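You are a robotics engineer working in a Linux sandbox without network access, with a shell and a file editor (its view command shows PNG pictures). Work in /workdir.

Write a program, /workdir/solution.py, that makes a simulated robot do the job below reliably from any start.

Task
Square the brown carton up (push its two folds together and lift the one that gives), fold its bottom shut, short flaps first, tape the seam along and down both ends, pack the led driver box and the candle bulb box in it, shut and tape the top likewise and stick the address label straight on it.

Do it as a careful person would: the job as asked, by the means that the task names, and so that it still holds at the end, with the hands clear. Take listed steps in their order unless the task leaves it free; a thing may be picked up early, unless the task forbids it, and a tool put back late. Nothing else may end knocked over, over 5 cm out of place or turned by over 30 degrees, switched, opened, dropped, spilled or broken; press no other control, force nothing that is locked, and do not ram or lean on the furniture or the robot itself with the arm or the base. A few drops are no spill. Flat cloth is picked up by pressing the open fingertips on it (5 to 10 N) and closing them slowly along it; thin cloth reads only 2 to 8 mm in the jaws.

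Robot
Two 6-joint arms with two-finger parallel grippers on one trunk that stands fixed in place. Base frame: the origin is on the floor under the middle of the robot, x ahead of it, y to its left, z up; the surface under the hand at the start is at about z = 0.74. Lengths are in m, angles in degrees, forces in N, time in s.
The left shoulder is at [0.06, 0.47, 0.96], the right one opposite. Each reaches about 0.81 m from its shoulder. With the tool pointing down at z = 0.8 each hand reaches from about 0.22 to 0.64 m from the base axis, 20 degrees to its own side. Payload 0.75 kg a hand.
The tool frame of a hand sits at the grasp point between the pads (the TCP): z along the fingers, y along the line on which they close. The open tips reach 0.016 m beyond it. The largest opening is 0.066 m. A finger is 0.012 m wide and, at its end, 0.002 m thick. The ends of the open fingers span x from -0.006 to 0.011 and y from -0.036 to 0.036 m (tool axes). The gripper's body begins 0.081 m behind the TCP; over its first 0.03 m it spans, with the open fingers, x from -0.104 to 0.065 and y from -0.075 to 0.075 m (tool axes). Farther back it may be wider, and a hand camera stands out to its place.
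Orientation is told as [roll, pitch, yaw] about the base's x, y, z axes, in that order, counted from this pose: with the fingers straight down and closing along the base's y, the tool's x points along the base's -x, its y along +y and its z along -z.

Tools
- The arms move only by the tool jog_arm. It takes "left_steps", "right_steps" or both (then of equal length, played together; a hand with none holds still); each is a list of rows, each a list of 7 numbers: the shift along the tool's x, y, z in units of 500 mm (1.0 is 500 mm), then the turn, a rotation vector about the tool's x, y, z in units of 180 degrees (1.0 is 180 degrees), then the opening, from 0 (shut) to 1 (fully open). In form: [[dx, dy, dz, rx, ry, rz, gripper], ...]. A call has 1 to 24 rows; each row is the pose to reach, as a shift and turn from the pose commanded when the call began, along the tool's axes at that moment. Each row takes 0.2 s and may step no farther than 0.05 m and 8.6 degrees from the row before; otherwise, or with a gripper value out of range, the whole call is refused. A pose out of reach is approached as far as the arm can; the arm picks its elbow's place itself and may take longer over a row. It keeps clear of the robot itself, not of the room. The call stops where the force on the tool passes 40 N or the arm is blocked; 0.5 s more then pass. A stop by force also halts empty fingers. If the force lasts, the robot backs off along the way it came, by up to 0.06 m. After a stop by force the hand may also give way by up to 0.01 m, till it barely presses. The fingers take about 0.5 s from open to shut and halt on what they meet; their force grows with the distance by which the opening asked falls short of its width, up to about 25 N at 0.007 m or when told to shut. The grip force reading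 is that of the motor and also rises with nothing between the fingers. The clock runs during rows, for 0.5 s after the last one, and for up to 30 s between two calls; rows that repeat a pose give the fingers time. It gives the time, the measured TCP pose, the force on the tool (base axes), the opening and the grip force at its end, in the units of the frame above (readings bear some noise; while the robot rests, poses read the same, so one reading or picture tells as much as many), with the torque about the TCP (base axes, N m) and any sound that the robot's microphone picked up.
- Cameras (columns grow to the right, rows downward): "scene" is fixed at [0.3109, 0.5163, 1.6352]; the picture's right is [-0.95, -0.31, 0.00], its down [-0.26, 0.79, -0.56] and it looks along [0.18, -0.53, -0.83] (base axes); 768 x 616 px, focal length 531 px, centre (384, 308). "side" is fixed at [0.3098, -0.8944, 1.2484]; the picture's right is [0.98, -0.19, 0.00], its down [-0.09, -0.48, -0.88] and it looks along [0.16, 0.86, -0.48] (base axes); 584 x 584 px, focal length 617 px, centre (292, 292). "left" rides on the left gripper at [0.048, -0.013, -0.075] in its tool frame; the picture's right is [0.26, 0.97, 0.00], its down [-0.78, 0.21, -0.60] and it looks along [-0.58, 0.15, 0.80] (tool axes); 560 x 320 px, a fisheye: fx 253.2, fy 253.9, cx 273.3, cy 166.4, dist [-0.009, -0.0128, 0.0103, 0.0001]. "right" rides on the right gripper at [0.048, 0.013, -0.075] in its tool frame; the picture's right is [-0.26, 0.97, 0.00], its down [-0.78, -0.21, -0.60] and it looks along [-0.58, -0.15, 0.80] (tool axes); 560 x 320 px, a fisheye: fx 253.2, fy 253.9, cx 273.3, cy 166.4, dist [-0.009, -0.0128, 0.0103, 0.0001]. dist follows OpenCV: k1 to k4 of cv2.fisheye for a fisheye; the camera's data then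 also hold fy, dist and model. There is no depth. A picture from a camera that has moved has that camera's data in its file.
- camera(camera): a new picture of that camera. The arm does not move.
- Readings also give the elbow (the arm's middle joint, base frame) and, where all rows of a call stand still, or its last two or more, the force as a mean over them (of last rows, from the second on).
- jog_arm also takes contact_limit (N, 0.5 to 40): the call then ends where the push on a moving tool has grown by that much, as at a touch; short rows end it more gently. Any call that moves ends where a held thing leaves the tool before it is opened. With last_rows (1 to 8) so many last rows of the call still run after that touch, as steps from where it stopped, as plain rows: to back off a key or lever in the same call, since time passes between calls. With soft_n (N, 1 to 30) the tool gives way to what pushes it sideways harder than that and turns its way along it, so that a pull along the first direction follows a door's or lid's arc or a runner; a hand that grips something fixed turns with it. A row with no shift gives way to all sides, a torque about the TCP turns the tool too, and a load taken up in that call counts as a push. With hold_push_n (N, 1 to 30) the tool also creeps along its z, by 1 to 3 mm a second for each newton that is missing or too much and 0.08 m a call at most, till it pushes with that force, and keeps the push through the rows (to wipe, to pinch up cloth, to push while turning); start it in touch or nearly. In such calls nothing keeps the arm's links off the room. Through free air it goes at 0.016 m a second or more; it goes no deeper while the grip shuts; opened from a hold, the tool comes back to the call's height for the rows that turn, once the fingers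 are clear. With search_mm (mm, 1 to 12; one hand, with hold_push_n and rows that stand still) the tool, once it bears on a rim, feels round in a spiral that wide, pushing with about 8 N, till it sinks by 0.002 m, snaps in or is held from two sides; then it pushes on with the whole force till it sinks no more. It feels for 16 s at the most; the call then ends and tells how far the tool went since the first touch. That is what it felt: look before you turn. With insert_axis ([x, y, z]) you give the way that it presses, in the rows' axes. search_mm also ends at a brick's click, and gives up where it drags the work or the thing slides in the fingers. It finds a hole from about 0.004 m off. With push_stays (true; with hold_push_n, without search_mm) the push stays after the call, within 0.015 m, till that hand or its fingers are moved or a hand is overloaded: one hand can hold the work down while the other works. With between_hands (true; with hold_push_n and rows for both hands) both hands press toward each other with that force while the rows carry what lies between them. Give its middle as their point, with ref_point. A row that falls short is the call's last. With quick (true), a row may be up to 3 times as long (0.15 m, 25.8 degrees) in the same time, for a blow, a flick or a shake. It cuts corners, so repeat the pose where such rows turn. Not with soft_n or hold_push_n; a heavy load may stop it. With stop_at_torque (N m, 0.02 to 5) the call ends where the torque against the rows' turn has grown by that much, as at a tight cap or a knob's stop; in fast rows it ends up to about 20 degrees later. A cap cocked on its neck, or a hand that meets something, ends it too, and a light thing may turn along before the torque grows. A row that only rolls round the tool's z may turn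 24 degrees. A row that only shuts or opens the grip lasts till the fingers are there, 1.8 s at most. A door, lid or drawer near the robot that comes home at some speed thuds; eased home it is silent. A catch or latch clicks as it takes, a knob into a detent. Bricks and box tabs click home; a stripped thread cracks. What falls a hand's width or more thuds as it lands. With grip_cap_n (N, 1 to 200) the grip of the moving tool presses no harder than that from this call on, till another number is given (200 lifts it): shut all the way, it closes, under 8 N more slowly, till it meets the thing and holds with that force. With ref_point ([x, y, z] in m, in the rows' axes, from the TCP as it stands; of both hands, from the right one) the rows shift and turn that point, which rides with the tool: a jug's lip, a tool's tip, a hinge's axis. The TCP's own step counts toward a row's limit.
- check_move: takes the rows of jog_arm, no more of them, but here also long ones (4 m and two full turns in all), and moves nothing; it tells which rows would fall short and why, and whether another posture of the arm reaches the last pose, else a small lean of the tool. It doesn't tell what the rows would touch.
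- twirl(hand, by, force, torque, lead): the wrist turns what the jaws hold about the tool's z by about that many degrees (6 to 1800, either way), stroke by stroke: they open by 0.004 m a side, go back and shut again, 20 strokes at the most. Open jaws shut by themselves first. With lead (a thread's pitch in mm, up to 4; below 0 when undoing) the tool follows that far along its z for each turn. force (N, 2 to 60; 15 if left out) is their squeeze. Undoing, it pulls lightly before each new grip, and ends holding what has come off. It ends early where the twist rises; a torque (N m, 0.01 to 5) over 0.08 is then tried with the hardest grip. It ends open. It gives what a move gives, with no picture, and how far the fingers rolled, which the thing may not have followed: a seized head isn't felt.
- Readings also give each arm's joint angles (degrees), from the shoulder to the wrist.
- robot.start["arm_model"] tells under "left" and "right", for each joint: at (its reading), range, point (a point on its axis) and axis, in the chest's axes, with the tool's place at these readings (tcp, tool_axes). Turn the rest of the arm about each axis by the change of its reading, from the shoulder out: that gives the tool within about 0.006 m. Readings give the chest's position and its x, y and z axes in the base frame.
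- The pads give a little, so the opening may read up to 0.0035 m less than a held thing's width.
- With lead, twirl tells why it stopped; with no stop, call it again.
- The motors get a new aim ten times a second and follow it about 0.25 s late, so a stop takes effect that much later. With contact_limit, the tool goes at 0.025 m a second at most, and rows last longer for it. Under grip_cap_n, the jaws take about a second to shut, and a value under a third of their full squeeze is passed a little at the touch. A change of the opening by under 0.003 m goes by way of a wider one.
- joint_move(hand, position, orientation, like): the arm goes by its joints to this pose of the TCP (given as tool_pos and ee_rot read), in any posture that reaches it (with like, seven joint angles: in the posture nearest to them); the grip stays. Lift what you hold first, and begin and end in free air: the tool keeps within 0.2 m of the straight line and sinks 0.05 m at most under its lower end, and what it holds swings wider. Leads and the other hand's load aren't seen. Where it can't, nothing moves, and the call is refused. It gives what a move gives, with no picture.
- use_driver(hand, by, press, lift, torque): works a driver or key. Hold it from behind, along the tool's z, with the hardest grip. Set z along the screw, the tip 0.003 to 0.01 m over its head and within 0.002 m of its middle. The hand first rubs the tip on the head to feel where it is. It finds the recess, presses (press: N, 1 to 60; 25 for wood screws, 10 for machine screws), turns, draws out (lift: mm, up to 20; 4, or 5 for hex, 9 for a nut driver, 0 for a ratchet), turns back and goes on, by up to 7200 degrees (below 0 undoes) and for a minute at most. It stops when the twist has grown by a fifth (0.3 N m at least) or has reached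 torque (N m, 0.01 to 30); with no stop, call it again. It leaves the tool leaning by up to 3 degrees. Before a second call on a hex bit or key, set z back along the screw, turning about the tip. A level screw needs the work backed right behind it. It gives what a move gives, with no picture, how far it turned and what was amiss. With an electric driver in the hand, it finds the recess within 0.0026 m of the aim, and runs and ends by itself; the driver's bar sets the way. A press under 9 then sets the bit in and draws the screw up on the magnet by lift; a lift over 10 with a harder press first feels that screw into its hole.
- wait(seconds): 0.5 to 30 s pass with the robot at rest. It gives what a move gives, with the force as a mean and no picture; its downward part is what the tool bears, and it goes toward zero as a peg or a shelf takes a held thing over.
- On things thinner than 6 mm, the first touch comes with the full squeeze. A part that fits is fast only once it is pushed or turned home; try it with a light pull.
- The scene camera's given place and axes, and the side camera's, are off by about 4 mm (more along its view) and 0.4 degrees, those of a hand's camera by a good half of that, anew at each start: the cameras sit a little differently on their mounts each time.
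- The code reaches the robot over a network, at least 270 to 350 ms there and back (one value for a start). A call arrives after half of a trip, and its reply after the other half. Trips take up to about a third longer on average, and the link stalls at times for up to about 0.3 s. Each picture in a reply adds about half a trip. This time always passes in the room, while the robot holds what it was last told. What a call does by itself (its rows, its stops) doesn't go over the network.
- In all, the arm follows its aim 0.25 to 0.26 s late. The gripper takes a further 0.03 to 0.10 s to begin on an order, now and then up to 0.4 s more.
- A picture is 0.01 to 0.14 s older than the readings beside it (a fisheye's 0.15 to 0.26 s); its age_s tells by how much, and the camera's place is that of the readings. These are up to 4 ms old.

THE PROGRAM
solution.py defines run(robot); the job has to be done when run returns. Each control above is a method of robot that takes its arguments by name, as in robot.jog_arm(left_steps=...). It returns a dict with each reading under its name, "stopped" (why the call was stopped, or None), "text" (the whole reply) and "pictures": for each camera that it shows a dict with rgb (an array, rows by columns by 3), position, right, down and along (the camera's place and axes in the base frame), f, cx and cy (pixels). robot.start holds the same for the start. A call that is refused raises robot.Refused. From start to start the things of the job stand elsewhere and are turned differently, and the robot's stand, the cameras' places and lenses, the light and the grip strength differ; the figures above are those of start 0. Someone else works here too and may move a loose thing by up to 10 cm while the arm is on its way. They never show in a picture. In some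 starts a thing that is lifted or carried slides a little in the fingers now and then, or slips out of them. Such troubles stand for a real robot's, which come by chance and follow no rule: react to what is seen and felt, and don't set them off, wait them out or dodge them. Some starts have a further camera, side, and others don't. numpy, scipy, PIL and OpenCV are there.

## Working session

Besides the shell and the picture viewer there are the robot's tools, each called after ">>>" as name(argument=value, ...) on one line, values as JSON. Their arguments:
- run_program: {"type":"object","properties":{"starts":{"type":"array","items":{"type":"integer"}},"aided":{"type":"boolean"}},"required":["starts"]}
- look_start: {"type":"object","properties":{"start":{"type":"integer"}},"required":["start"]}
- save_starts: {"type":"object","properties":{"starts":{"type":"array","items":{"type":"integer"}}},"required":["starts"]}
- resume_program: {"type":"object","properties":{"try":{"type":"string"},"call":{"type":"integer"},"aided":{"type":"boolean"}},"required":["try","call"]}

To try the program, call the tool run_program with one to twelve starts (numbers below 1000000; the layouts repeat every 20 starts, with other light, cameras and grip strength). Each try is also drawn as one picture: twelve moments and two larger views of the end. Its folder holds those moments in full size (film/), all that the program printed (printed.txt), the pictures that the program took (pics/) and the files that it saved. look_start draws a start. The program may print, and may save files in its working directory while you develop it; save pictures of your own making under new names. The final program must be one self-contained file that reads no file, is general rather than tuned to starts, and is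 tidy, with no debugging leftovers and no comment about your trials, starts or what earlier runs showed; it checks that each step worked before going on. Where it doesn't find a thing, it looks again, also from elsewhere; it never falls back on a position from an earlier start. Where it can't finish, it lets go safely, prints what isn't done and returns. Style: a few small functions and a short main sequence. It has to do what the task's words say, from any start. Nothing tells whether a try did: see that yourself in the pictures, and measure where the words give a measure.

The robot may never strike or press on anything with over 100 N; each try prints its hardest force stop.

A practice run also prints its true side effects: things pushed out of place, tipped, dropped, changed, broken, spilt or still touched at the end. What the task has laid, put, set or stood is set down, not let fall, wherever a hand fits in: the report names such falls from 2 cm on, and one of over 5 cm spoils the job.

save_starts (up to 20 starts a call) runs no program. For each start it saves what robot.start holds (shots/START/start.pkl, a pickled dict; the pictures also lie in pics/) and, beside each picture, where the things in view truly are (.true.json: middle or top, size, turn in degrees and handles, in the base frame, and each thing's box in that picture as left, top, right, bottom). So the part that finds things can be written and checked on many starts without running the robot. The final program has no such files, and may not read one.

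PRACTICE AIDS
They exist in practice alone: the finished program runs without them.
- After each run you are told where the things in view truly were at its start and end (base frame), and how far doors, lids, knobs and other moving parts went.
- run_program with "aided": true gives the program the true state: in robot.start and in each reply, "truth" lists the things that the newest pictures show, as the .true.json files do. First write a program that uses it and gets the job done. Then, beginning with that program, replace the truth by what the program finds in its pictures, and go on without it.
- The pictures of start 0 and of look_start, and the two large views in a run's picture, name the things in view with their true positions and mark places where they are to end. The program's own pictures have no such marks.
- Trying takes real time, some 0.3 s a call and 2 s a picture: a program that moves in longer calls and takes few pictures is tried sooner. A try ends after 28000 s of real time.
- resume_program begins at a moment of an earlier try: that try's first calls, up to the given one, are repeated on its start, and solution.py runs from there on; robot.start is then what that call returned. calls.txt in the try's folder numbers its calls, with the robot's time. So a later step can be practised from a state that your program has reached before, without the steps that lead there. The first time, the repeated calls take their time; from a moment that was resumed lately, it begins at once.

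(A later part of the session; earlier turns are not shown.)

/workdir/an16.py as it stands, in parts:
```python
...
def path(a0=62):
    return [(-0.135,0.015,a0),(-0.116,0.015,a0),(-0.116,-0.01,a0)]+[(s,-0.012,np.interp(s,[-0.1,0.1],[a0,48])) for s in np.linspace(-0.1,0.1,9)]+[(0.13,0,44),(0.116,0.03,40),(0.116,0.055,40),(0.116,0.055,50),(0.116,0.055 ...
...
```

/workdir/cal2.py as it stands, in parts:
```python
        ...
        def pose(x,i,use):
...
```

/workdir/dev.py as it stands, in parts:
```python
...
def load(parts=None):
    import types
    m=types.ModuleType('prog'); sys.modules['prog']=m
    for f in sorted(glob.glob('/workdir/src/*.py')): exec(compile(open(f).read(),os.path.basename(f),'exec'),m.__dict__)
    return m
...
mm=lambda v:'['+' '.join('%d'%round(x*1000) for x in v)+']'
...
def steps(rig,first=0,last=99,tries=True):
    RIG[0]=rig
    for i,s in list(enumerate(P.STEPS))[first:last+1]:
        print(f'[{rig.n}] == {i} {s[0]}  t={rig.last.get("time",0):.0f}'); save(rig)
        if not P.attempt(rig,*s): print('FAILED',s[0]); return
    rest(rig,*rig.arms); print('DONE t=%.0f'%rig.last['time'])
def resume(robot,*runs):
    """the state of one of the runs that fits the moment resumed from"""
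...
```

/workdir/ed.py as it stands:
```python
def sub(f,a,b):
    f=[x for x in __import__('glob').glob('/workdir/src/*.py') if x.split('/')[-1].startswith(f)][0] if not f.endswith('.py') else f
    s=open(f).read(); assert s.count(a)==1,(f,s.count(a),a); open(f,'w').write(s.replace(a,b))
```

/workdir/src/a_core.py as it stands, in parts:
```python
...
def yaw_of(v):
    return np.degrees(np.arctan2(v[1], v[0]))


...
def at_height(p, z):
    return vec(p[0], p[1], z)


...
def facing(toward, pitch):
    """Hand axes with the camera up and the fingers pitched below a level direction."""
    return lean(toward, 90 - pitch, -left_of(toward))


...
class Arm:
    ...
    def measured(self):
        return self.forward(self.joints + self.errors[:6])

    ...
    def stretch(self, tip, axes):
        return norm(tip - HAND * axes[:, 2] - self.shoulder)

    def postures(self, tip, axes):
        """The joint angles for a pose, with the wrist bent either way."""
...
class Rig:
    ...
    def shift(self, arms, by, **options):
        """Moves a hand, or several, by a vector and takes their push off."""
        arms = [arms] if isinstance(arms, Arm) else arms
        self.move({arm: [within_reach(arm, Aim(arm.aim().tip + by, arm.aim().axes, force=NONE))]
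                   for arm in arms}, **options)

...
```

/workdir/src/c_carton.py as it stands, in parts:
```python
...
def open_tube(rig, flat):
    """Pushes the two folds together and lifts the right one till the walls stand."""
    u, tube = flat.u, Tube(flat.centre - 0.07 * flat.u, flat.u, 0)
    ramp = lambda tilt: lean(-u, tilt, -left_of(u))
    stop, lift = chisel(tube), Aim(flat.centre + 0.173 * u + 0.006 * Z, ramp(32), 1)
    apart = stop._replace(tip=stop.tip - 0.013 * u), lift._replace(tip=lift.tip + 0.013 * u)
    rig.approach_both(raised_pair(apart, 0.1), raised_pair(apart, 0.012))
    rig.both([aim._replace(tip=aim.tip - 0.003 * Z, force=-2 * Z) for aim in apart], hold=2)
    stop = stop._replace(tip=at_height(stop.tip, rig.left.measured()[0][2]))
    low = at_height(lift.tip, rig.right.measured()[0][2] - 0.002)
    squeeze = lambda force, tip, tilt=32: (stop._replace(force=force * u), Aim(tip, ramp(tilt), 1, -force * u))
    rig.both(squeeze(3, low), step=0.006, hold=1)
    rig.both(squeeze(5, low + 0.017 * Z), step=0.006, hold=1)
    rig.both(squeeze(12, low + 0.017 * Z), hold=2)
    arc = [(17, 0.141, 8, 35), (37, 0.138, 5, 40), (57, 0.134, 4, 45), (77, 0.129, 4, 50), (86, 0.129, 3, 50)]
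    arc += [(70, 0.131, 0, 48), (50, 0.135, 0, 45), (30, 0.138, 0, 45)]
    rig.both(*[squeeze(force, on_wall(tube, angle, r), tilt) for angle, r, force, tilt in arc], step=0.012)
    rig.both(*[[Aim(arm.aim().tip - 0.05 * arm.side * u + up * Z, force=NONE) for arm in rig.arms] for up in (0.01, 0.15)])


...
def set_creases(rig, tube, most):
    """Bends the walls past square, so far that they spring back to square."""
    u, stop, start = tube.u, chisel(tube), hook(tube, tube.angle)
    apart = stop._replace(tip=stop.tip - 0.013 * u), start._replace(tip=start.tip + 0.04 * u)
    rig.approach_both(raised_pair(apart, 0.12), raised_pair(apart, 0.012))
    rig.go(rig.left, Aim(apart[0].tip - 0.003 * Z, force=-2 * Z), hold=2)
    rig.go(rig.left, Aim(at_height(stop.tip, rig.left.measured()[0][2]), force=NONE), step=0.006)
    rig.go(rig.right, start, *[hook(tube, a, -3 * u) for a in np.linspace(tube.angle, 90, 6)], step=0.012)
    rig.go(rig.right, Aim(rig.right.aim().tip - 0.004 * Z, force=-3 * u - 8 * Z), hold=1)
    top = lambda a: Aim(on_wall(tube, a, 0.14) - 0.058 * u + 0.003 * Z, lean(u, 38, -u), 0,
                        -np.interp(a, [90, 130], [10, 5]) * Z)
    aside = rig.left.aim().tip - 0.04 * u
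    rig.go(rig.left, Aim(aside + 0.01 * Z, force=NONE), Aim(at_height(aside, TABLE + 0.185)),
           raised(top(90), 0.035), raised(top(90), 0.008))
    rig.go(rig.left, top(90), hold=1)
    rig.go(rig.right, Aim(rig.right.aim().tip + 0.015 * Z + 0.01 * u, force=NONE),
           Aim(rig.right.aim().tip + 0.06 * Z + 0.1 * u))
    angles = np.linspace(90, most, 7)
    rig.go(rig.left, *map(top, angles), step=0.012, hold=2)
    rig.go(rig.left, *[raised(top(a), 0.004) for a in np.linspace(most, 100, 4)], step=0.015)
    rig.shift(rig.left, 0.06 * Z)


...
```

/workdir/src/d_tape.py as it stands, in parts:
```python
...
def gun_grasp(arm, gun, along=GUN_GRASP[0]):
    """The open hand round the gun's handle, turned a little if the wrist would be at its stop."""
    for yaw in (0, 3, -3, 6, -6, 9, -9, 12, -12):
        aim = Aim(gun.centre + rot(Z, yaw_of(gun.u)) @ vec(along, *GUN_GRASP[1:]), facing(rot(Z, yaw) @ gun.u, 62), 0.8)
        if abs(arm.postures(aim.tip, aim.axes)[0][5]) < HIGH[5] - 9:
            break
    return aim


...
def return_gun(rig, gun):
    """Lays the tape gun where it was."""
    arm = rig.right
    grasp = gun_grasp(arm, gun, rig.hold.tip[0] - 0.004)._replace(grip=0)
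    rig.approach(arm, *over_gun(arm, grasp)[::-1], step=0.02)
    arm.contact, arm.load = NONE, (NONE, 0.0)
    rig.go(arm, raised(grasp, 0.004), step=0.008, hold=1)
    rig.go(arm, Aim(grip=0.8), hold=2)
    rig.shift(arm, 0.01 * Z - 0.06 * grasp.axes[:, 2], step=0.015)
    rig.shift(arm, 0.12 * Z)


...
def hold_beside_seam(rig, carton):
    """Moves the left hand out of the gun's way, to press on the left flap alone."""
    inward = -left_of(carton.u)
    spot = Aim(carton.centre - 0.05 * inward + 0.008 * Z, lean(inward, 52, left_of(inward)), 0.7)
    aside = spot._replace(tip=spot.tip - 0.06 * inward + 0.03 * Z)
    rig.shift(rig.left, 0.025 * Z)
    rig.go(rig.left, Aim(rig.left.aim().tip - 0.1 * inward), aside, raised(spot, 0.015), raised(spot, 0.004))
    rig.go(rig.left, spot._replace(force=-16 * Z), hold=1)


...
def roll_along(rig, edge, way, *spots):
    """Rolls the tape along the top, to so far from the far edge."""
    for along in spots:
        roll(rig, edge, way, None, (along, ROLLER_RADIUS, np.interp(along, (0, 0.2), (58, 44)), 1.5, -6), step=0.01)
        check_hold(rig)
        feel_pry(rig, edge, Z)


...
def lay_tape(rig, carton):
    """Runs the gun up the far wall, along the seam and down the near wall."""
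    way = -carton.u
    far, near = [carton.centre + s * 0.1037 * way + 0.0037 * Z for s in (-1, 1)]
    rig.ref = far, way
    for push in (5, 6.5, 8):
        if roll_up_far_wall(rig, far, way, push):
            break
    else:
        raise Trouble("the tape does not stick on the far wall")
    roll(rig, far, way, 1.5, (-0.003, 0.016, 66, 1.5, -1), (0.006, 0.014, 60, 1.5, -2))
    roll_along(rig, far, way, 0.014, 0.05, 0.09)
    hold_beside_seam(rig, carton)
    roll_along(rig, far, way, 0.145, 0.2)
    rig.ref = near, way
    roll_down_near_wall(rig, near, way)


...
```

>>> run_program(starts=[10,0,15,7], aided=true)

```text
start 10: the program ran to its end; ended at 970 s after 386 calls; force stops 0; side effects: none; picture: runs/082_start10/film.png
truly, at the start (base frame, m): brown carton middle [0.378, 0.083, 0.742], turned 9.0 degrees; led driver box middle [0.314, -0.302, 0.76], turned 55.0 degrees; brown carton inside top [0.385, 0.039, 0.813], turned 9.0 degrees; candle bulb box middle [0.453, -0.313, 0.76], turned 69.0 degrees; address label middle [0.622, -0.304, 0.815], turned -84.0 degrees; brown carton left bottom flap middle [0.362, -0.003, 0.748], turned to 0.0 degrees (shut 90.0, open 0.0); brown carton left wall middle [0.348, 0.078, 0.748], turned to 2.0 degrees (shut 90.0, open 0.0); brown carton front bottom flap middle [0.392, -0.002, 0.742], turned to 0.0 degrees (shut 90.0, open 0.0); brown carton left top flap middle [0.335, 0.16, 0.748], turned to 0.0 degrees (shut 90.0, open 0.0); brown carton front top flap middle [0.364, 0.168, 0.742], turned to 0.0 degrees (shut 90.0, open 0.0); label feeder middle [0.648, -0.301, 0.777], turned -84.0 degrees; brown carton back wall middle [0.516, 0.106, 0.751], turned to 178.0 degrees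 (shut 90.0, open 0.0); brown carton back bottom flap middle [0.53, 0.021, 0.751], turned to 0.0 degrees (shut 90.0, open 0.0); brown carton back top flap middle [0.502, 0.191, 0.751], turned to 0.0 degrees (shut 90.0, open 0.0); brown carton right bottom flap middle [0.559, 0.03, 0.744], turned to -0.0 degrees (shut 90.0, open 0.0); brown carton right top flap middle [0.532, 0.192, 0.744], turned to -0.0 degrees (shut 90.0, open 0.0)
truly, at the end (base frame, m): brown carton middle [0.326, -0.092, 0.861], turned -16.0 degrees; led driver box middle [0.323, -0.382, 0.76], turned 89.0 degrees; brown carton inside top [0.346, -0.023, 0.906], turned -16.0 degrees; candle bulb box middle [0.417, -0.381, 0.76], turned 89.0 degrees; address label middle [0.622, -0.304, 0.815], turned -84.0 degrees; brown carton left bottom flap middle [0.284, -0.007, 0.897], turned to 108.3 degrees (shut 90.0, open 0.0); brown carton back bottom flap middle [0.363, 0.009, 0.912], turned to 90.8 degrees (shut 90.0, open 0.0); brown carton front bottom flap middle [0.336, -0.058, 0.912], turned to 90.9 degrees (shut 90.0, open 0.0); brown carton left wall middle [0.252, 0.005, 0.861], turned to 87.1 degrees (shut 90.0, open 0.0); brown carton right bottom flap middle [0.415, -0.042, 0.897], turned to 107.5 degrees (shut 90.0, open 0.0); brown carton back wall middle [0.373, 0.044, 0.861], turned to 92.9 degrees (shut 90.0, open 0.0); brown carton right wall middle [0.447, -0.053, 0.861], turned to 87.1 degrees (shut 90.0, open 0.0); brown carton left top flap middle [0.252, 0.005, 0.779], turned to 0.0 degrees (shut 90.0, open 0.0); blue tape gun middle [0.632, -0.469, 0.769], turned 3.0 degrees; brown carton back top flap middle [0.373, 0.043, 0.775], turned to 1.6 degrees (shut 90.0, open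 0.0); brown carton front top flap middle [0.326, -0.092, 0.775], turned to -0.3 degrees (shut 90.0, open 0.0)
truly, parts that move: brown carton left bottom flap turns from 90 (shut) to 0 (open) degrees: 0 at the start, 0 to 172 on the way, 108.3 at the end; brown carton left wall turns from 90 (shut) to 0 (open) degrees: 2 at the start, 2 to 135 on the way, 87.1 at the end; brown carton front bottom flap turns from 90 (shut) to 0 (open) degrees: 0 at the start, -0.3 to 90.9 on the way, 90.9 at the end; brown carton left top flap turns from 90 (shut) to 0 (open) degrees: 0 at the start, 0 to 0 on the way, 0 at the end; brown carton front top flap turns from 90 (shut) to 0 (open) degrees: 0 at the start, -6.2 to 5.2 on the way, -0.3 at the end; brown carton back wall turns from 90 (shut) to 0 (open) degrees: 178 at the start, 45 to 178 on the way, 92.9 at the end; brown carton back bottom flap turns from 90 (shut) to 0 (open) degrees: 0 at the start, 0 to 90.9 on the way, 90.8 at the end; brown carton back top flap turns from 90 (shut) to 0 (open) degrees: 0 at the start, -3.7 to 4 on the way, 1.6 at the end

start 0: the program ran to its end; ended at 911 s after 357 calls; force stops 0; side effects: none; picture: runs/082_start0/film.png
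truly, at the start (base frame, m): brown carton middle [0.434, 0.126, 0.742], turned 52.0 degrees; led driver box middle [0.457, -0.406, 0.76], turned 112.0 degrees; brown carton inside top [0.469, 0.098, 0.813], turned 52.0 degrees; candle bulb box middle [0.475, -0.092, 0.76], turned 158.0 degrees; address label middle [0.589, -0.224, 0.815], turned -106.0 degrees; brown carton left top flap middle [0.351, 0.153, 0.748], turned to 0.0 degrees (shut 90.0, open 0.0); brown carton left wall middle [0.416, 0.102, 0.748], turned to 2.0 degrees (shut 90.0, open 0.0); brown carton front top flap middle [0.367, 0.179, 0.742], turned to 0.0 degrees (shut 90.0, open 0.0); brown carton left bottom flap middle [0.481, 0.051, 0.748], turned to 0.0 degrees (shut 90.0, open 0.0); label feeder middle [0.613, -0.231, 0.777], turned -106.0 degrees; brown carton front bottom flap middle [0.502, 0.072, 0.742], turned to 0.0 degrees (shut 90.0, open 0.0); brown carton back top flap middle [0.453, 0.289, 0.751], turned to 0.0 degrees (shut 90.0, open 0.0); brown carton back wall middle [0.521, 0.236, 0.751], turned to 178.0 degrees (shut 90.0, open 0.0); brown carton back bottom flap middle [0.589, 0.182, 0.751], turned to 0.0 degrees (shut 90.0, open 0.0)
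truly, at the end (base frame, m): brown carton middle [0.36, -0.113, 0.861], turned -21.0 degrees; led driver box middle [0.457, -0.406, 0.76], turned 112.0 degrees; brown carton inside top [0.385, -0.046, 0.906], turned -21.0 degrees; candle bulb box middle [0.346, -0.385, 0.76], turned 90.0 degrees; address label middle [0.589, -0.224, 0.815], turned -106.0 degrees; brown carton left bottom flap middle [0.324, -0.024, 0.897], turned to 109.0 degrees (shut 90.0, open 0.0); brown carton back bottom flap middle [0.404, -0.014, 0.912], turned to 90.8 degrees (shut 90.0, open 0.0); brown carton front bottom flap middle [0.372, -0.08, 0.912], turned to 90.9 degrees (shut 90.0, open 0.0); brown carton left wall middle [0.293, -0.011, 0.861], turned to 87.1 degrees (shut 90.0, open 0.0); brown carton back wall middle [0.417, 0.019, 0.861], turned to 92.9 degrees (shut 90.0, open 0.0); brown carton right bottom flap middle [0.452, -0.07, 0.897], turned to 108.3 degrees (shut 90.0, open 0.0); brown carton left top flap middle [0.293, -0.011, 0.779], turned to 0.0 degrees (shut 90.0, open 0.0); brown carton right wall middle [0.483, -0.083, 0.861], turned to 87.1 degrees (shut 90.0, open 0.0); brown carton back top flap middle [0.416, 0.018, 0.775], turned to 1.9 degrees (shut 90.0, open 0.0); blue tape gun middle [0.752, -0.415, 0.769], turned -6.0 degrees; brown carton front top flap middle [0.36, -0.112, 0.775], turned to 0.9 degrees (shut 90.0, open 0.0)
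truly, parts that move: brown carton left top flap turns from 90 (shut) to 0 (open) degrees: 0 at the start, 0 to 0 on the way, 0 at the end; brown carton left wall turns from 90 (shut) to 0 (open) degrees: 2 at the start, 2 to 135 on the way, 87.1 at the end; brown carton front top flap turns from 90 (shut) to 0 (open) degrees: 0 at the start, -5.4 to 8.1 on the way, 0.9 at the end; brown carton left bottom flap turns from 90 (shut) to 0 (open) degrees: 0 at the start, 0 to 172 on the way, 109 at the end; brown carton front bottom flap turns from 90 (shut) to 0 (open) degrees: 0 at the start, -1 to 91 on the way, 90.9 at the end; brown carton back top flap turns from 90 (shut) to 0 (open) degrees: 0 at the start, -5.1 to 3.2 on the way, 1.9 at the end; brown carton back wall turns from 90 (shut) to 0 (open) degrees: 178 at the start, 45 to 178 on the way, 92.9 at the end; brown carton back bottom flap turns from 90 (shut) to 0 (open) degrees: 0 at the start, 0 to 91 on the way, 90.8 at the end

start 15: the program ran to its end; ended at 950 s after 368 calls; force stops 0; side effects: none; picture: runs/082_start15/film.png
truly, at the start (base frame, m): brown carton middle [0.422, 0.268, 0.742], turned -73.0 degrees; led driver box middle [0.325, -0.247, 0.76], turned -173.0 degrees; brown carton inside top [0.379, 0.255, 0.813], turned -73.0 degrees; candle bulb box middle [0.383, -0.1, 0.76], turned 92.0 degrees; address label middle [0.532, -0.101, 0.815], turned -124.0 degrees; brown carton front bottom flap middle [0.339, 0.243, 0.742], turned to 0.0 degrees (shut 90.0, open 0.0); brown carton back bottom flap middle [0.38, 0.109, 0.751], turned to 0.0 degrees (shut 90.0, open 0.0); brown carton left bottom flap middle [0.334, 0.273, 0.748], turned to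 0.0 degrees (shut 90.0, open 0.0); brown carton back wall middle [0.463, 0.135, 0.751], turned to 178.0 degrees (shut 90.0, open 0.0); brown carton left wall middle [0.413, 0.297, 0.748], turned to 2.0 degrees (shut 90.0, open 0.0); label feeder middle [0.554, -0.115, 0.777], turned -124.0 degrees; brown carton left top flap middle [0.491, 0.321, 0.748], turned to 0.0 degrees (shut 90.0, open 0.0); brown carton front top flap middle [0.504, 0.294, 0.742], turned to 0.0 degrees (shut 90.0, open 0.0); brown carton back top flap middle [0.545, 0.16, 0.751], turned to 0.0 degrees (shut 90.0, open 0.0); carton leaflet middle [0.758, 0.161, 0.873], turned -92.0 degrees
truly, at the end (base frame, m): brown carton middle [0.329, -0.09, 0.861], turned -26.0 degrees; led driver box middle [0.323, -0.382, 0.76], turned 89.0 degrees; brown carton inside top [0.361, -0.025, 0.906], turned -26.0 degrees; candle bulb box middle [0.419, -0.382, 0.76], turned 91.0 degrees; address label middle [0.532, -0.101, 0.815], turned -124.0 degrees; brown carton left bottom flap middle [0.303, 0.002, 0.9], turned to 103.7 degrees (shut 90.0, open 0.0); brown carton back bottom flap middle [0.383, 0.004, 0.912], turned to 90.7 degrees (shut 90.0, open 0.0); brown carton front bottom flap middle [0.345, -0.058, 0.912], turned to 90.7 degrees (shut 90.0, open 0.0); brown carton left wall middle [0.273, 0.018, 0.861], turned to 87.2 degrees (shut 90.0, open 0.0); brown carton right bottom flap middle [0.425, -0.055, 0.9], turned to 103.8 degrees (shut 90.0, open 0.0); brown carton back wall middle [0.399, 0.036, 0.861], turned to 92.8 degrees (shut 90.0, open 0.0); brown carton right wall middle [0.455, -0.072, 0.861], turned to 87.2 degrees (shut 90.0, open 0.0); brown carton left top flap middle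 [0.273, 0.018, 0.779], turned to 0.0 degrees (shut 90.0, open 0.0); blue tape gun middle [0.691, -0.343, 0.769], turned 3.0 degrees; brown carton back top flap middle [0.399, 0.036, 0.775], turned to -0.8 degrees (shut 90.0, open 0.0); brown carton front top flap middle [0.33, -0.089, 0.775], turned to 2.1 degrees (shut 90.0, open 0.0)
truly, parts that move: brown carton front bottom flap turns from 90 (shut) to 0 (open) degrees: 0 at the start, -4.5 to 90.7 on the way, 90.7 at the end; brown carton back bottom flap turns from 90 (shut) to 0 (open) degrees: 0 at the start, -0.7 to 90.7 on the way, 90.7 at the end; brown carton left bottom flap turns from 90 (shut) to 0 (open) degrees: 0 at the start, 0 to 172 on the way, 103.7 at the end; brown carton back wall turns from 90 (shut) to 0 (open) degrees: 178 at the start, 45 to 178 on the way, 92.8 at the end; brown carton left wall turns from 90 (shut) to 0 (open) degrees: 2 at the start, 2 to 135 on the way, 87.2 at the end; brown carton left top flap turns from 90 (shut) to 0 (open) degrees: 0 at the start, 0 to 0.1 on the way, 0 at the end; brown carton front top flap turns from 90 (shut) to 0 (open) degrees: 0 at the start, -2.5 to 7.7 on the way, 2.1 at the end; brown carton back top flap turns from 90 (shut) to 0 (open) degrees: 0 at the start, -5.4 to 5.2 on the way, -0.8 at the end

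start 7: the program ran to its end; ended at 941 s after 344 calls; force stops 7, the hardest at 40 N; side effects: none; picture: runs/082_start7/film.png
truly, at the start (base frame, m): brown carton middle [0.469, 0.086, 0.742], turned 64.0 degrees; led driver box middle [0.358, -0.269, 0.76], turned -91.0 degrees; brown carton inside top [0.509, 0.067, 0.813], turned 64.0 degrees; candle bulb box middle [0.304, -0.112, 0.76], turned 104.0 degrees; address label middle [0.614, -0.154, 0.815], turned -95.0 degrees; brown carton left top flap middle [0.382, 0.096, 0.748], turned to 0.0 degrees (shut 90.0, open 0.0); brown carton front top flap middle [0.392, 0.124, 0.742], turned to 0.0 degrees (shut 90.0, open 0.0); brown carton left wall middle [0.456, 0.059, 0.748], turned to 2.0 degrees (shut 90.0, open 0.0); brown carton back top flap middle [0.454, 0.25, 0.751], turned to 0.0 degrees (shut 90.0, open 0.0); brown carton left bottom flap middle [0.53, 0.023, 0.748], turned to 0.0 degrees (shut 90.0, open 0.0); brown carton front bottom flap middle [0.547, 0.048, 0.742], turned to 0.0 degrees (shut 90.0, open 0.0); brown carton back wall middle [0.531, 0.212, 0.751], turned to 178.0 degrees (shut 90.0, open 0.0); brown carton right top flap middle [0.471, 0.275, 0.744], turned to -0.0 degrees (shut 90.0, open 0.0); brown carton right wall middle [0.545, 0.239, 0.744], turned to 2.0 degrees (shut 90.0, open 0.0); label feeder middle [0.64, -0.156, 0.777], turned -95.0 degrees; brown carton back bottom flap middle [0.609, 0.174, 0.751], turned to 0.0 degrees (shut 90.0, open 0.0)
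truly, at the end (base frame, m): brown carton middle [0.322, -0.138, 0.861], turned -18.0 degrees; led driver box middle [0.319, -0.385, 0.76], turned -90.0 degrees; brown carton inside top [0.344, -0.07, 0.906], turned -18.0 degrees; candle bulb box middle [0.414, -0.387, 0.76], turned 90.0 degrees; address label middle [0.614, -0.154, 0.815], turned -95.0 degrees; brown carton back bottom flap middle [0.364, -0.031, 0.933], turned to 53.5 degrees (shut 90.0, open 0.0); brown carton front bottom flap middle [0.331, -0.111, 0.933], turned to 53.6 degrees (shut 90.0, open 0.0); brown carton left bottom flap middle [0.282, -0.052, 0.897], turned to 108.7 degrees (shut 90.0, open 0.0); brown carton left wall middle [0.25, -0.04, 0.861], turned to 87.1 degrees (shut 90.0, open 0.0); brown carton right bottom flap middle [0.413, -0.09, 0.897], turned to 108.5 degrees (shut 90.0, open 0.0); brown carton back wall middle [0.372, -0.003, 0.861], turned to 92.9 degrees (shut 90.0, open 0.0); brown carton right wall middle [0.444, -0.101, 0.861], turned to 87.1 degrees (shut 90.0, open 0.0); brown carton left top flap middle [0.25, -0.04, 0.779], turned to 0.0 degrees (shut 90.0, open 0.0); blue tape gun middle [0.71, -0.434, 0.769], turned -24.0 degrees; brown carton back top flap middle [0.372, -0.003, 0.775], turned to -0.9 degrees (shut 90.0, open 0.0); brown carton front top flap middle [0.323, -0.137, 0.775], turned to 2.0 degrees (shut 90.0, open 0.0)
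truly, parts that move: brown carton left top flap turns from 90 (shut) to 0 (open) degrees: 0 at the start, 0 to 0 on the way, 0 at the end; brown carton front top flap turns from 90 (shut) to 0 (open) degrees: 0 at the start, -3.1 to 4.2 on the way, 2 at the end; brown carton left wall turns from 90 (shut) to 0 (open) degrees: 2 at the start, 2 to 135 on the way, 87.1 at the end; brown carton back top flap turns from 90 (shut) to 0 (open) degrees: 0 at the start, -1.5 to 3 on the way, -0.9 at the end; brown carton left bottom flap turns from 90 (shut) to 0 (open) degrees: 0 at the start, 0 to 172 on the way, 108.7 at the end; brown carton front bottom flap turns from 90 (shut) to 0 (open) degrees: 0 at the start, -5.6 to 91 on the way, 53.6 at the end; brown carton back wall turns from 90 (shut) to 0 (open) degrees: 178 at the start, 45 to 178 on the way, 92.9 at the end; brown carton right top flap turns from 90 (shut) to 0 (open) degrees: -0 at the start, -0 to -0 on the way, 0 at the end
```

```bash
cd /workdir && cat > tl.sh <<'E'
#!/bin/bash
# tl.sh run from-step lines : compact taping log
R=$(ls -d runs/$1* | tail -1); echo $R; awk -v s="== ${2:-0} " 'index($0,s){p=1} p' $R/log.txt | grep -v '  anchor' | sed 's/ c\[.*piv/ piv/; s/ R\[[^]]*\]//; s/the commanded pose.*//; s/ true / T/; s/, /,/g; s/0\.0/./g; s/  >> [0-9]* heard://; s/roller/ro/' | cut -c1-150 | head -${3:-60}
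E
chmod +x tl.sh; ./tl.sh 082_start10 9 62
```

```text
runs/082_start10
[223] == 9 tape the bottom  t=585
[227] see carton fit 0.88 T[349,-24,-16,-3,109,109,46,46] err [-2,-3,0] ang [-2,95,95,39,41]
[234] see tape g fit 0.93 T[660,-474,-3] err [-9,-4,0]
[237] confirm fit 0.71 T[660,-474,-3] err [-5,-3,0]
[241] hold 0.72 [-42,-15,38,-1,-2] e[-3 -2 -6] w21.8 piv38 pry-1.0 al92 ro[682 -512 962] tip[-43 -21 -18]
[246] hold 0.65 [-44,-12,38,1,-1] e[0 1 -5] w21.8 piv38 pry. al68 ro[-22 -3 25] tip[-41 -15 -11]
 rip
[249] (-.125,-.47,76,5,0) e[-1 -3 -4] w22.2 piv39 pry3.7 al76 ro[-11 6 -51] tip[-44 -15 -12]
[251] (-.125,-.47,76,5,1) e[-3 1 1] w23.0 piv39 pry5.5 al75 ro[-12 0 -46] tip[-45 -16 -11]
 rip
 rip
[254] (-.125,-.06,76,5,1) e[-1 -3 1] w23.0 piv38 pry5.3 al76 ro[-11 2 -4] tip[-43 -15 -11]
 rip
[258] hold 0.57 [-48,-11,38,3,1] e[-7 1 -2] w21.8 piv37 pry2.1 al57 ro[22 -4 11] tip[-43 -14 -10]
 rip
[260] hold 0.62 [-48,-10,39,3,-1] e[-3 -1 -2] w22.2 piv37 pry3.6 al56 ro[60 2 10] tip[-44 -14 -10]
 rip
[262] hold 0.56 [-45,-14,38,4,-2] e[6 -5 -3] w22.6 piv38 pry5.4 al52 ro[89 2 10] tip[-44 -14 -10]
  >> 263 left hand out of reach,approached as far as the arm can: row 6 (row 6: the arm would meet the other arm; short by .04 m and . degrees)
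 rip,snap
tape the bottom: the left hand fell short
[282] see carton fit 0.91 T[349,-23,-16,-3,108,108,91,91] err [-2,-3,1] ang [-2,95,95,67,69]
[289] see tape g fit 0.92 T[650,-469,3] err [-9,-4,0]
[292] confirm fit 0.71 T[650,-469,3] err [-4,-3,0]
[296] hold 0.85 [-44,-14,38,-1,-1] e[0 -1 -3] w21.8 piv38 pry-0.7 al92 ro[-347 375 52] tip[-43 -20 -19]
[301] hold 0.70 [-46,-13,39,0,-1] e[0 2 -5] w21.8 piv38 pry-0.1 al68 ro[-21 -4 25] tip[-43 -14 -11]
[304] (-.125,-.47,76,5,0) e[0 -4 -4] w22.2 piv39 pry4.1 al75 ro[-13 6 -50] tip[-45 -15 -12]
[306] (-.125,-.47,76,5,1) e[-2 -2 -1] w22.6 piv39 pry5.2 al75 ro[-12 2 -47] tip[-45 -15 -12]
 rip
 rip
[309] (-.125,-.06,76,5,1) e[0 -2 4] w22.6 piv39 pry5.4 al76 ro[-12 0 -1] tip[-45 -15 -11]
 rip
[313] hold 0.55 [-48,-12,38,3,0] e[-5 2 -2] w21.8 piv38 pry2.5 al57 ro[20 -3 11] tip[-45 -15 -11]
 rip
[315] hold 0.60 [-48,-11,38,4,0] e[-3 -1 -2] w22.2 piv38 pry2.9 al56 ro[62 2 10] tip[-45 -14 -10]
 rip
[317] hold 0.50 [-47,-12,38,5,0] e[4 -4 -1] w22.6 piv38 pry4.8 al53 ro[94 2 10] tip[-45 -14 -11]
  >> 318 left hand out of reach,approached as far as the arm can: row 6 (row 6: the arm would meet the other arm; short by .09 m and 1.0 degrees)
 rip,snap
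tape the bottom: the left hand fell short
[337] see carton fit 0.94 T[350,-24,-16,-3,108,108,91,91] err [-2,-3,1] ang [-2,95,95,68,70]
[344] see tape g fit 0.93 T[641,-469,3] err [-9,-4,0]
[347] confirm fit 0.71 T[641,-469,3] err [-5,-3,0]
[351] hold 0.81 [-42,-14,38,-1,-1] e[2 -2 0] w21.8 piv38 pry-1.2 al92 ro[-339 383 57] tip[-41 -20 -18]
[356] hold 0.59 [-46,-15,38,-1,-2] e[1 1 -4] w21.8 piv38 pry-0.8 al69 ro[-21 -1 21] tip[-45 -15 -12]
[359] (-.125,-.47,76,5,0) e[-1 -3 -7] w22.6 piv39 pry5.0 al75 ro[-14 6 -54] tip[-47 -16 -12]
 rip
[361] (-.125,-.47,76,5,1) e[-2 -2 1] w23.0 piv39 pry5.1 al75 ro[-12 2 -47] tip[-47 -16 -12]
 rip
 rip
[364] (-.125,-.06,76,5,1) e[1 -3 0] w23.0 piv39 pry5.6 al76 ro[-14 3 -7] tip[-47 -15 -12]
 rip
[368] hold 0.57 [-50,-12,38,3,0] e[-4 1 -1] w21.8 piv38 pry2.6 al57 ro[19 -5 11] tip[-46 -14 -10]
 rip
[370] hold 0.59 [-50,-12,38,3,0] e[-3 -2 -1] w22.2 piv38 pry2.9 al56 ro[63 3 10] tip[-47 -14 -11]
 rip
[372] hold 0.55 [-50,-11,39,4,0] e[4 -4 0] w22.2 piv38 pry3.1 al55 ro[98 5 9] tip[-47 -15 -11]
  >> 373 left hand out of reach,approached as far as the arm can: row 6 (row 6: the arm would meet the other arm; short by .07 m and 1.0 degrees)
 rip,snap
tape the bottom: the left hand fell short
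FAILED tape the bottom
```

```bash
cd /workdir && ./tl.sh 082_start7 5 44 | grep -v "rip"; for s in 10 0 15; do ./tl.sh 082_start$s 7 8 | grep -v '=='; done;  ./tl.sh 082_start15 9 200 | grep 'see tape\|confirm\|tape the\|>>'
```

```text
runs/082_start7
[160] == 5 square it up  t=452
[163] see carton fit 0.62 T[384,112,-95,2] err [-2,-2,1] ang [4]
[166] see carton fit 0.60 T[384,112,-95,2] err [-2,-1,1] ang [4]
[171] see carton fit 0.86 T[384,112,-95,2] err [0,1,0] ang [5]
[176] see carton fit 0.83 T[378,42,-95] err [-3,-3,0]
  STOPPED 181 jog_arm stopped in row 4 (left hand): the force on the tool passed its limit at 40 N (the readings are from after the stop); the command
square it up: stopped in row 4 (left hand): the force on the tool passed its limit at 40 N (the readings are from after the stop); 
[193] see carton fit 0.62 T[383,106,-95,2] err [-3,-2,1] ang [4]
[196] see carton fit 0.61 T[383,106,-95,2] err [-3,-1,0] ang [4]
[201] see carton fit 0.85 T[383,106,-95,2] err [0,0,-1] ang [4]
[206] see carton fit 0.87 T[377,36,-95] err [-3,-3,-1]
[220] see carton fit 0.85 T[384,103,-97,31] err [2,-4,-1] ang [32]
[235] see carton fit 0.83 T[389,99,-98,82] err [-1,-4,-1] ang [82]
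[235] == 6 stand it bottom up  t=645
[238] see carton fit 0.82 T[389,99,-98,82] err [-1,-4,-1] ang [82]
[245] == 7 fold the short bottom flaps  t=670
[248] see carton fit 0.86 T[363,19,-91,-1,0,0,0,1] err [0,-4,-2] ang [1,5,4,2,3]
[257] == 8 fold the long bottom flaps  t=697
[261] see carton fit 0.87 T[342,-34,-20,-3,116,116,-1,-1] err [-1,-4,1] ang [-3,100,101,1,2]
[265] == 9 tape the bottom  t=722
[269] see carton fit 0.83 T[346,-42,-19,-3,114,114,47,46] err [0,-6,0] ang [-4,95,95,38,41]
[276] see tape g fit 0.92 T[771,-424,-25] err [-1,2,-1]
[279] confirm fit 0.89 T[771,-424,-25] err [-2,3,-1]
  STOPPED 282 jog_arm stopped in row 4 (right hand): the force on the tool passed its limit at 40 N (the readings are from after the stop); the comman
  STOPPED 283 jog_arm stopped in row 4 (right hand): the force on the tool passed its limit at 40 N (the readings are from after the stop); the comman
tape the bottom: stopped in row 4 (right hand): the force on the tool passed its limit at 40 N (the readings are from after the stop); 
[296] see carton fit 0.78 T[346,-51,-19,-3,110,110,54,54] err [-1,-5,1] ang [-4,95,95,42,42]
[303] see tape g fit 0.92 T[755,-426,-25] err [-1,2,-1]
[306] confirm fit 0.88 T[755,-426,-25] err [-2,3,-1]
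  STOPPED 309 jog_arm stopped in row 5 (right hand): the force on the tool passed its limit at 40 N (the readings are from after the stop); the comman
  STOPPED 310 jog_arm stopped in row 4 (right hand): the force on the tool passed its limit at 40 N (the readings are from after the stop); the comman
tape the bottom: stopped in row 4 (right hand): the force on the tool passed its limit at 40 N (the readings are from after the stop); 
[323] see carton fit 0.82 T[347,-62,-19,-3,109,109,54,54] err [-1,-5,1] ang [-4,95,95,44,45]
[330] see tape g fit 0.93 T[734,-430,-25] err [-1,1,0]
[334] confirm fit 0.88 T[734,-430,-25] err [-2,2,0]
  STOPPED 337 jog_arm stopped in row 5 (right hand): the force on the tool passed its limit at 40 N (the readings are from after the stop); the comman
  STOPPED 338 jog_arm stopped in row 4 (right hand): the force on the tool passed its limit at 40 N (the readings are from after the stop); the comman
tape the bottom: stopped in row 4 (right hand): the force on the tool passed its limit at 40 N (the readings are from after the stop); 
FAILED tape the bottom
runs/082_start10
[206] see carton fit 0.93 T[366,20,-90,-1,0,0,0,0] err [-2,-2,-1] ang [-1,4,2,2,0]
[219] see carton fit 0.94 T[344,-23,-16,-3,111,111,0,2] err [-1,-3,0] ang [-2,100,100,1,2]
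[227] see carton fit 0.88 T[349,-24,-16,-3,109,109,46,46] err [-2,-3,0] ang [-2,95,95,39,41]
[234] see tape g fit 0.93 T[660,-474,-3] err [-9,-4,0]
[237] confirm fit 0.71 T[660,-474,-3] err [-5,-3,0]
runs/082_start0
[184] see carton fit 0.93 T[402,20,-89,-2,0,0,0,1] err [-2,0,-2] ang [-1,4,2,5,0]
[197] see carton fit 0.91 T[384,-43,-20,-3,114,114,0,0] err [0,-1,0] ang [-2,100,103,2,2]
[205] see carton fit 0.94 T[386,-48,-21,-3,110,110,47,47] err [0,0,-1] ang [-2,95,95,42,41]
[212] see tape g fit 0.94 T[740,-448,-2] err [-5,-1,0]
[215] confirm fit 0.84 T[740,-448,-2] err [-4,-1,0]
runs/082_start15
[191] see carton fit 0.84 T[361,22,-89,-2,0,0,0,0] err [1,4,1] ang [-3,2,1,2,0]
[204] see carton fit 0.94 T[358,-28,-25,-3,104,105,-1,-2] err [1,4,-1] ang [-2,100,100,-1,0]
[213] see carton fit 0.91 T[363,-25,-26,-3,104,104,47,47] err [1,5,-2] ang [-1,95,95,47,46]
[221] see tape g fit 0.94 T[699,-337,6] err [-4,-4,0]
[224] confirm fit 0.83 T[699,-337,6] err [-3,-4,0]
[209] == 9 tape the bottom  t=574
[221] see tape g fit 0.94 T[699,-337,6] err [-4,-4,0]
[224] confirm fit 0.83 T[699,-337,6] err [-3,-4,0]
  >> 248 left hand out of reach,approached as far as the arm can: row 3 (row 3: the arm would meet the other arm; short by .05 m and . degrees)
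tape the bottom: the left hand fell short
[275] see tape g fit 0.94 T[696,-341,3] err [-4,-3,0]
[278] confirm fit 0.82 T[696,-341,3] err [-3,-4,0]
  >> 302 left hand out of reach,approached as far as the arm can: row 3 (row 3: the arm would meet the other arm; short by .04 m and . degrees)
tape the bottom: the left hand fell short
[329] see tape g fit 0.93 T[694,-342,3] err [-4,-4,0]
[332] confirm fit 0.81 T[694,-342,3] err [-3,-4,0]
  >> 356 left hand out of reach,approached as far as the arm can: row 3 (row 3: the arm would meet the other arm; short by .04 m and . degrees)
tape the bottom: the left hand fell short
FAILED tape the bottom
```

```bash
cd /workdir && cat js.py; python3 - <<'E'
from dev import *
def show(run,ns,h):
    for n in ns:
        f=f'runs/{run}/state_{n}.pkl'
        if not os.path.exists(f): continue
        r=pickle.load(open(f,'rb')); a=getattr(r,h); p,R=a.measured()
        print(n,h[0],mm(p),'z',R[:,2].round(2),'q',a.joints.round().astype(int),'plan',(a.planned-a.errors[:6]).round().astype(int),'L%.3f'%a.stretch(p,R),'F',np.round(r.last[h+'_ft_force']),'w%.3f'%a.width)
show('082_start7',range(176,184),'left')
show('082_start7',range(279,285),'right')
show('082_start10',range(207,215),'right')
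show('082_start10',range(207,215),'left')
E
```

```text
from dev import *
d=glob.glob('runs/'+sys.argv[1]+'*')[0]; C={int(l.split()[0]):l.split()[3] for l in open(d+'/calls.txt') if l[0].isdigit()}
for n in range(int(sys.argv[2]),int(sys.argv[3])+1):
    try: r=pickle.load(open(f'{d}/state_{n}.pkl','rb'))
    except Exception: continue
    if C.get(n)=='camera': continue
    print(n,C.get(n,'')[:5],*[f'{a.name[0]} {a.planned.round().astype(int).tolist()} d{(a.joints+a.errors[:6]-a.planned).round().astype(int).tolist()} {mm(a.measured()[0])}'.replace(', ',',') for a in r.arms if a.name[0] in (sys.argv[4:] or ['lr'])[0]])
176 l [304 261 1019] z [ 0.32 -0.61 -0.73] q [ 24 -30 135  38  44 126] plan [ 24 -31 135  38  43 125] L0.289 F [0. 0. 4.] w0.066
178 l [393 223 845] z [-0.06 -0.67 -0.74] q [ 16  19 118  60  49 -28] plan [ 16  19 118  59  49 -27] L0.364 F [-6.  2.  2.] w0.000
179 l [396 223 757] z [-0.05 -0.67 -0.74] q [ 16  33 118  71  42 -44] plan [ 16  33 118  71  43 -44] L0.364 F [-6.  3.  3.] w0.000
180 l [396 224 742] z [-0.05 -0.66 -0.75] q [ 16  36 117  73  42 -47] plan [ 16  36 117  73  42 -47] L0.366 F [-10.   7.  14.] w0.000
181 l [398 218 745] z [-0.05 -0.67 -0.74] q [ 17  35 117  73  42 -46] plan [ 17  35 117  73  42 -46] L0.369 F [2. 0. 1.] w0.000
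182 l [399 205 760] z [-0.04 -0.69 -0.72] q [ 18  34 116  74  42 -45] plan [ 17  35 117  73  42 -46] L0.370 F [-4. -5. 10.] w0.051
183 l [402 246 787] z [-0.04 -0.67 -0.74] q [ 13  28 119  65  45 -40] plan [ 13  28 119  66  45 -40] L0.360 F [ 7. -2. -6.] w0.052
279 r [724 -416 843] z [ 0.43 -0.2  -0.88] q [  10   56   42  -20   60 -135] plan [  10   56   43  -20   59 -135] L0.584 F [-14.  -3.   1.] w0.053
280 r [721 -417 751] z [ 0.42 -0.2  -0.88] q [  10   64   46  -22   49 -131] plan [  10   64   46  -22   49 -130] L0.578 F [-14.  -2.   4.] w0.053
281 r [722 -417 751] z [ 0.42 -0.2  -0.88] q [  10   64   45  -22   50 -131] plan [  10   64   46  -22   49 -130] L0.579 F [-14.  -3.   2.] w0.022
282 r [713 -419 753] z [ 0.39 -0.21 -0.9 ] q [  10   63   46  -21   52 -132] plan [  10   63   46  -21   52 -132] L0.577 F [ 2.  0. -1.] w0.022
283 r [705 -420 753] z [ 0.37 -0.21 -0.9 ] q [  10   62   48  -21   52 -132] plan [  10   62   48  -21   52 -132] L0.574 F [ 1.  1. -1.] w0.022
284 r [706 -420 752] z [ 0.37 -0.21 -0.9 ] q [  10   62   49  -22   52 -132] plan [  10   62   48  -21   52 -132] L0.574 F [-2.  0.  0.] w0.022
207 r [362 -154 1011] z [ 0.13  0.41 -0.9 ] q [ 39   0 100  18  59  35] plan [ 39   0 100  18  58  35] L0.433 F [ 0. -0.  2.] w0.066
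208 r [363 -154 942] z [ 0.13  0.42 -0.9 ] q [ 39   4 109  22  46  29] plan [ 39   4 109  21  46  30] L0.397 F [-0.  0.  3.] w0.066
209 r [365 -76 913] z [ 0.14  0.09 -0.99] q [53 24 82 -2 65 58] plan [54 24 82 -2 65 58] L0.494 F [-4. -7.  3.] w0.066
210 r [363 -78 904] z [ 0.14  0.02 -0.99] q [54 26 80 -4 68 59] plan [54 27 81 -5 67 60] L0.499 F [-6. -6. 16.] w0.066
211 r [366 -79 904] z [ 0.15  0.01 -0.99] q [54 26 80 -5 68 61] plan [54 27 81 -5 67 60] L0.499 F [-2. -3. 16.] w0.007
212 r [444 -62 903] z [ 0.07  0.14 -0.99] q [ 45  38  60   5  73 -21] plan [ 45  39  61   5  73 -22] L0.551 F [-4. -2. 15.] w0.004
213 r [443 -61 903] z [ 0.06  0.15 -0.99] q [ 45  38  60   6  73 -21] plan [ 45  39  61   5  73 -22] L0.551 F [ 0.  1. 15.] w0.066
214 r [450 -66 923] z [ 0.05  0.14 -0.99] q [ 44  38  56   6  78 -22] plan [ 44  39  55   6  78 -22] L0.561 F [-5. -4. -3.] w0.066
207 l [371 187 1016] z [ 0.12 -0.43 -0.9 ] q [ 34  -2 103  20  58  27] plan [ 34  -2 104  20  58  27] L0.423 F [0. 0. 3.] w0.066
208 l [367 189 943] z [ 0.11 -0.42 -0.9 ] q [ 34   1 113  24  46  21] plan [ 34   1 113  24  46  21] L0.384 F [-0. -1.  4.] w0.066
209 l [368 116 909] z [ 0.14 -0.08 -0.99] q [50 19 91 -3 60 54] plan [51 19 91 -2 59 53] L0.466 F [-6.  9.  3.] w0.065
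210 l [369 119 896] z [ 0.14 -0.01 -0.99] q [51 22 90 -6 62 56] plan [52 22 90 -6 61 56] L0.472 F [-3.  4. 11.] w0.066
211 l [376 125 895] z [ 0.15  0.   -0.99] q [50 22 90 -6 62 58] plan [52 22 90 -6 61 56] L0.472 F [-2.  7.  6.] w0.004
212 l [251 9 895] z [ 0.05  0.11 -0.99] q [ 70  36  66  -4  82 141] plan [ 69  36  66  -5  82 141] L0.539 F [-0. -3. 10.] w0.004
213 l [254 11 889] z [ 0.05  0.13 -0.99] q [ 69  36  66  -4  82 141] plan [ 69  36  66  -5  82 141] L0.539 F [ 1. -1.  2.] w0.066
214 l [249 15 921] z [ 0.05  0.13 -0.99] q [ 70  34  64  -4  86 141] plan [ 70  34  65  -5  86 141] L0.544 F [ 1. -1. -4.] w0.066
```

```bash
cd /workdir && python3 - <<'E'
from ed import sub
sub('d','''    roll_along(rig, far, way, 0.014, 0.05, 0.09)
    hold_beside_seam(rig, carton)
    roll_along(rig, far, way, 0.145, 0.2)''','''    roll_along(rig, far, way, 0.014, 0.05)
    hold_beside_seam(rig, carton)
    roll_along(rig, far, way, 0.1, 0.15, 0.2)''')
sub('d','''    rig.shift(rig.left, 0.025 * Z)
    rig.go(rig.left, Aim(rig.left.aim().tip - 0.1 * inward), aside''','''    rig.shift(rig.left, 0.014 * Z)
    rig.go(rig.left, Aim(rig.left.aim().tip - 0.1 * inward), aside''')
sub('d','''    """The open hand round the gun's handle, turned a little if the wrist would be at its stop."""
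    for yaw in (0, 3, -3, 6, -6, 9, -9, 12, -12):
        aim = Aim(gun.centre + rot(Z, yaw_of(gun.u)) @ vec(along, *GUN_GRASP[1:]), facing(rot(Z, yaw) @ gun.u, 62), 0.8)
        if abs(arm.postures(aim.tip, aim.axes)[0][5]) < HIGH[5] - 9:
            break
    return aim
''','''    """The open hand round the gun's handle, flatter if it is far and turned if the wrist would be at its stop."""
    tip = gun.centre + rot(Z, yaw_of(gun.u)) @ vec(along, *GUN_GRASP[1:])
    pitch = np.interp(arm.stretch(tip, facing(gun.u, 62)), (0.545, 0.575), (62, 53))
    for yaw in (0, 3, -3, 6, -6, 9, -9, 12, -12):
        aim = Aim(tip, facing(rot(Z, yaw) @ gun.u, pitch), 0.8)
        if abs(arm.postures(tip, aim.axes)[0][5]) < HIGH[5] - 9:
            break
    return aim
''')
sub('d','rig.hold.tip[0] - 0.004)._replace','rig.hold.tip[0] + 0.002)._replace')
sub('c','''at_height(stop.tip, rig.left.measured()[0][2]))
    low''','''at_height(stop.tip, rig.left.measured()[0][2] + 0.0015))
    low''')
sub('c','''Aim(at_height(stop.tip, rig.left.measured()[0][2]), force=NONE)''','''Aim(at_height(stop.tip, rig.left.measured()[0][2] + 0.0015), force=NONE)''')
E
cat > exp.py <<'E'
def main(robot):
    rig=resume(robot,'082'); HELD[0]=('hold','(0.0125, -0.012, 26, -5.5','(0.0125, -0.048')
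    steps(rig,9)
E
grep -h '== 9' runs/082_start{10,0,15,7}/log.txt
```

```text
[223] == 9 tape the bottom  t=585
[201] == 9 tape the bottom  t=548
[209] == 9 tape the bottom  t=574
[265] == 9 tape the bottom  t=722
```

>>> resume_program(try="082_start10", call=223, aided=true)

```text
start 10: the program ran to its end; ended at 1243 s after 257 calls; force stops 0; side effects: none; picture: runs/083_start10/film.png
truly, at the start (base frame, m): brown carton middle [0.378, 0.083, 0.742], turned 9.0 degrees; led driver box middle [0.314, -0.302, 0.76], turned 55.0 degrees; brown carton inside top [0.385, 0.039, 0.813], turned 9.0 degrees; candle bulb box middle [0.453, -0.313, 0.76], turned 69.0 degrees; address label middle [0.622, -0.304, 0.815], turned -84.0 degrees; brown carton left bottom flap middle [0.362, -0.003, 0.748], turned to 0.0 degrees (shut 90.0, open 0.0); brown carton left wall middle [0.348, 0.078, 0.748], turned to 2.0 degrees (shut 90.0, open 0.0); brown carton front bottom flap middle [0.392, -0.002, 0.742], turned to 0.0 degrees (shut 90.0, open 0.0); brown carton left top flap middle [0.335, 0.16, 0.748], turned to 0.0 degrees (shut 90.0, open 0.0); brown carton front top flap middle [0.364, 0.168, 0.742], turned to 0.0 degrees (shut 90.0, open 0.0); label feeder middle [0.648, -0.301, 0.777], turned -84.0 degrees; brown carton back wall middle [0.516, 0.106, 0.751], turned to 178.0 degrees (shut 90.0, open 0.0); brown carton back bottom flap middle [0.53, 0.021, 0.751], turned to 0.0 degrees (shut 90.0, open 0.0); brown carton back top flap middle [0.502, 0.191, 0.751], turned to 0.0 degrees (shut 90.0, open 0.0); brown carton right bottom flap middle [0.559, 0.03, 0.744], turned to -0.0 degrees (shut 90.0, open 0.0); brown carton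 right top flap middle [0.532, 0.192, 0.744], turned to -0.0 degrees (shut 90.0, open 0.0)
truly, at the end (base frame, m): brown carton middle [0.327, -0.127, 0.792], turned 171.0 degrees; led driver box middle [0.35, -0.104, 0.767], turned 171.0 degrees; brown carton inside top [0.337, -0.056, 0.748], turned 171.0 degrees; candle bulb box middle [0.363, -0.03, 0.767], turned 170.0 degrees; address label middle [0.622, -0.304, 0.815], turned -84.0 degrees; brown carton front top flap middle [0.324, -0.147, 0.872], turned to -34.9 degrees (shut 90.0, open 0.0); brown carton back top flap middle [0.344, 0.031, 0.875], turned to -25.7 degrees (shut 90.0, open 0.0); brown carton left top flap middle [0.402, -0.067, 0.852], turned to 68.2 degrees (shut 90.0, open 0.0); brown carton right top flap middle [0.269, -0.044, 0.836], turned to 94.2 degrees (shut 90.0, open 0.0); brown carton right wall middle [0.234, -0.04, 0.792], turned to 87.2 degrees (shut 90.0, open 0.0); brown carton left wall middle [0.435, -0.071, 0.792], turned to 87.2 degrees (shut 90.0, open 0.0); brown carton back wall middle [0.342, 0.016, 0.792], turned to 92.8 degrees (shut 90.0, open 0.0)
truly, parts that move: brown carton left bottom flap turns from 90 (shut) to 0 (open) degrees: 0 at the start, 0 to 172 on the way, 90 at the end; brown carton left wall turns from 90 (shut) to 0 (open) degrees: 2 at the start, 2 to 135 on the way, 87.2 at the end; brown carton front bottom flap turns from 90 (shut) to 0 (open) degrees: 0 at the start, -0.3 to 90.9 on the way, 90.3 at the end; brown carton left top flap turns from 90 (shut) to 0 (open) degrees: 0 at the start, 0 to 113.5 on the way, 68.2 at the end; brown carton front top flap turns from 90 (shut) to 0 (open) degrees: 0 at the start, -71.8 to 3.1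 on the way, -34.9 at the end; brown carton back wall turns from 90 (shut) to 0 (open) degrees: 178 at the start, 45 to 178 on the way, 92.8 at the end; brown carton back bottom flap turns from 90 (shut) to 0 (open) degrees: 0 at the start, 0 to 90.9 on the way, 90.2 at the end; brown carton back top flap turns from 90 (shut) to 0 (open) degrees: 0 at the start, -70.8 to 4 on the way, -25.7 at the end
```

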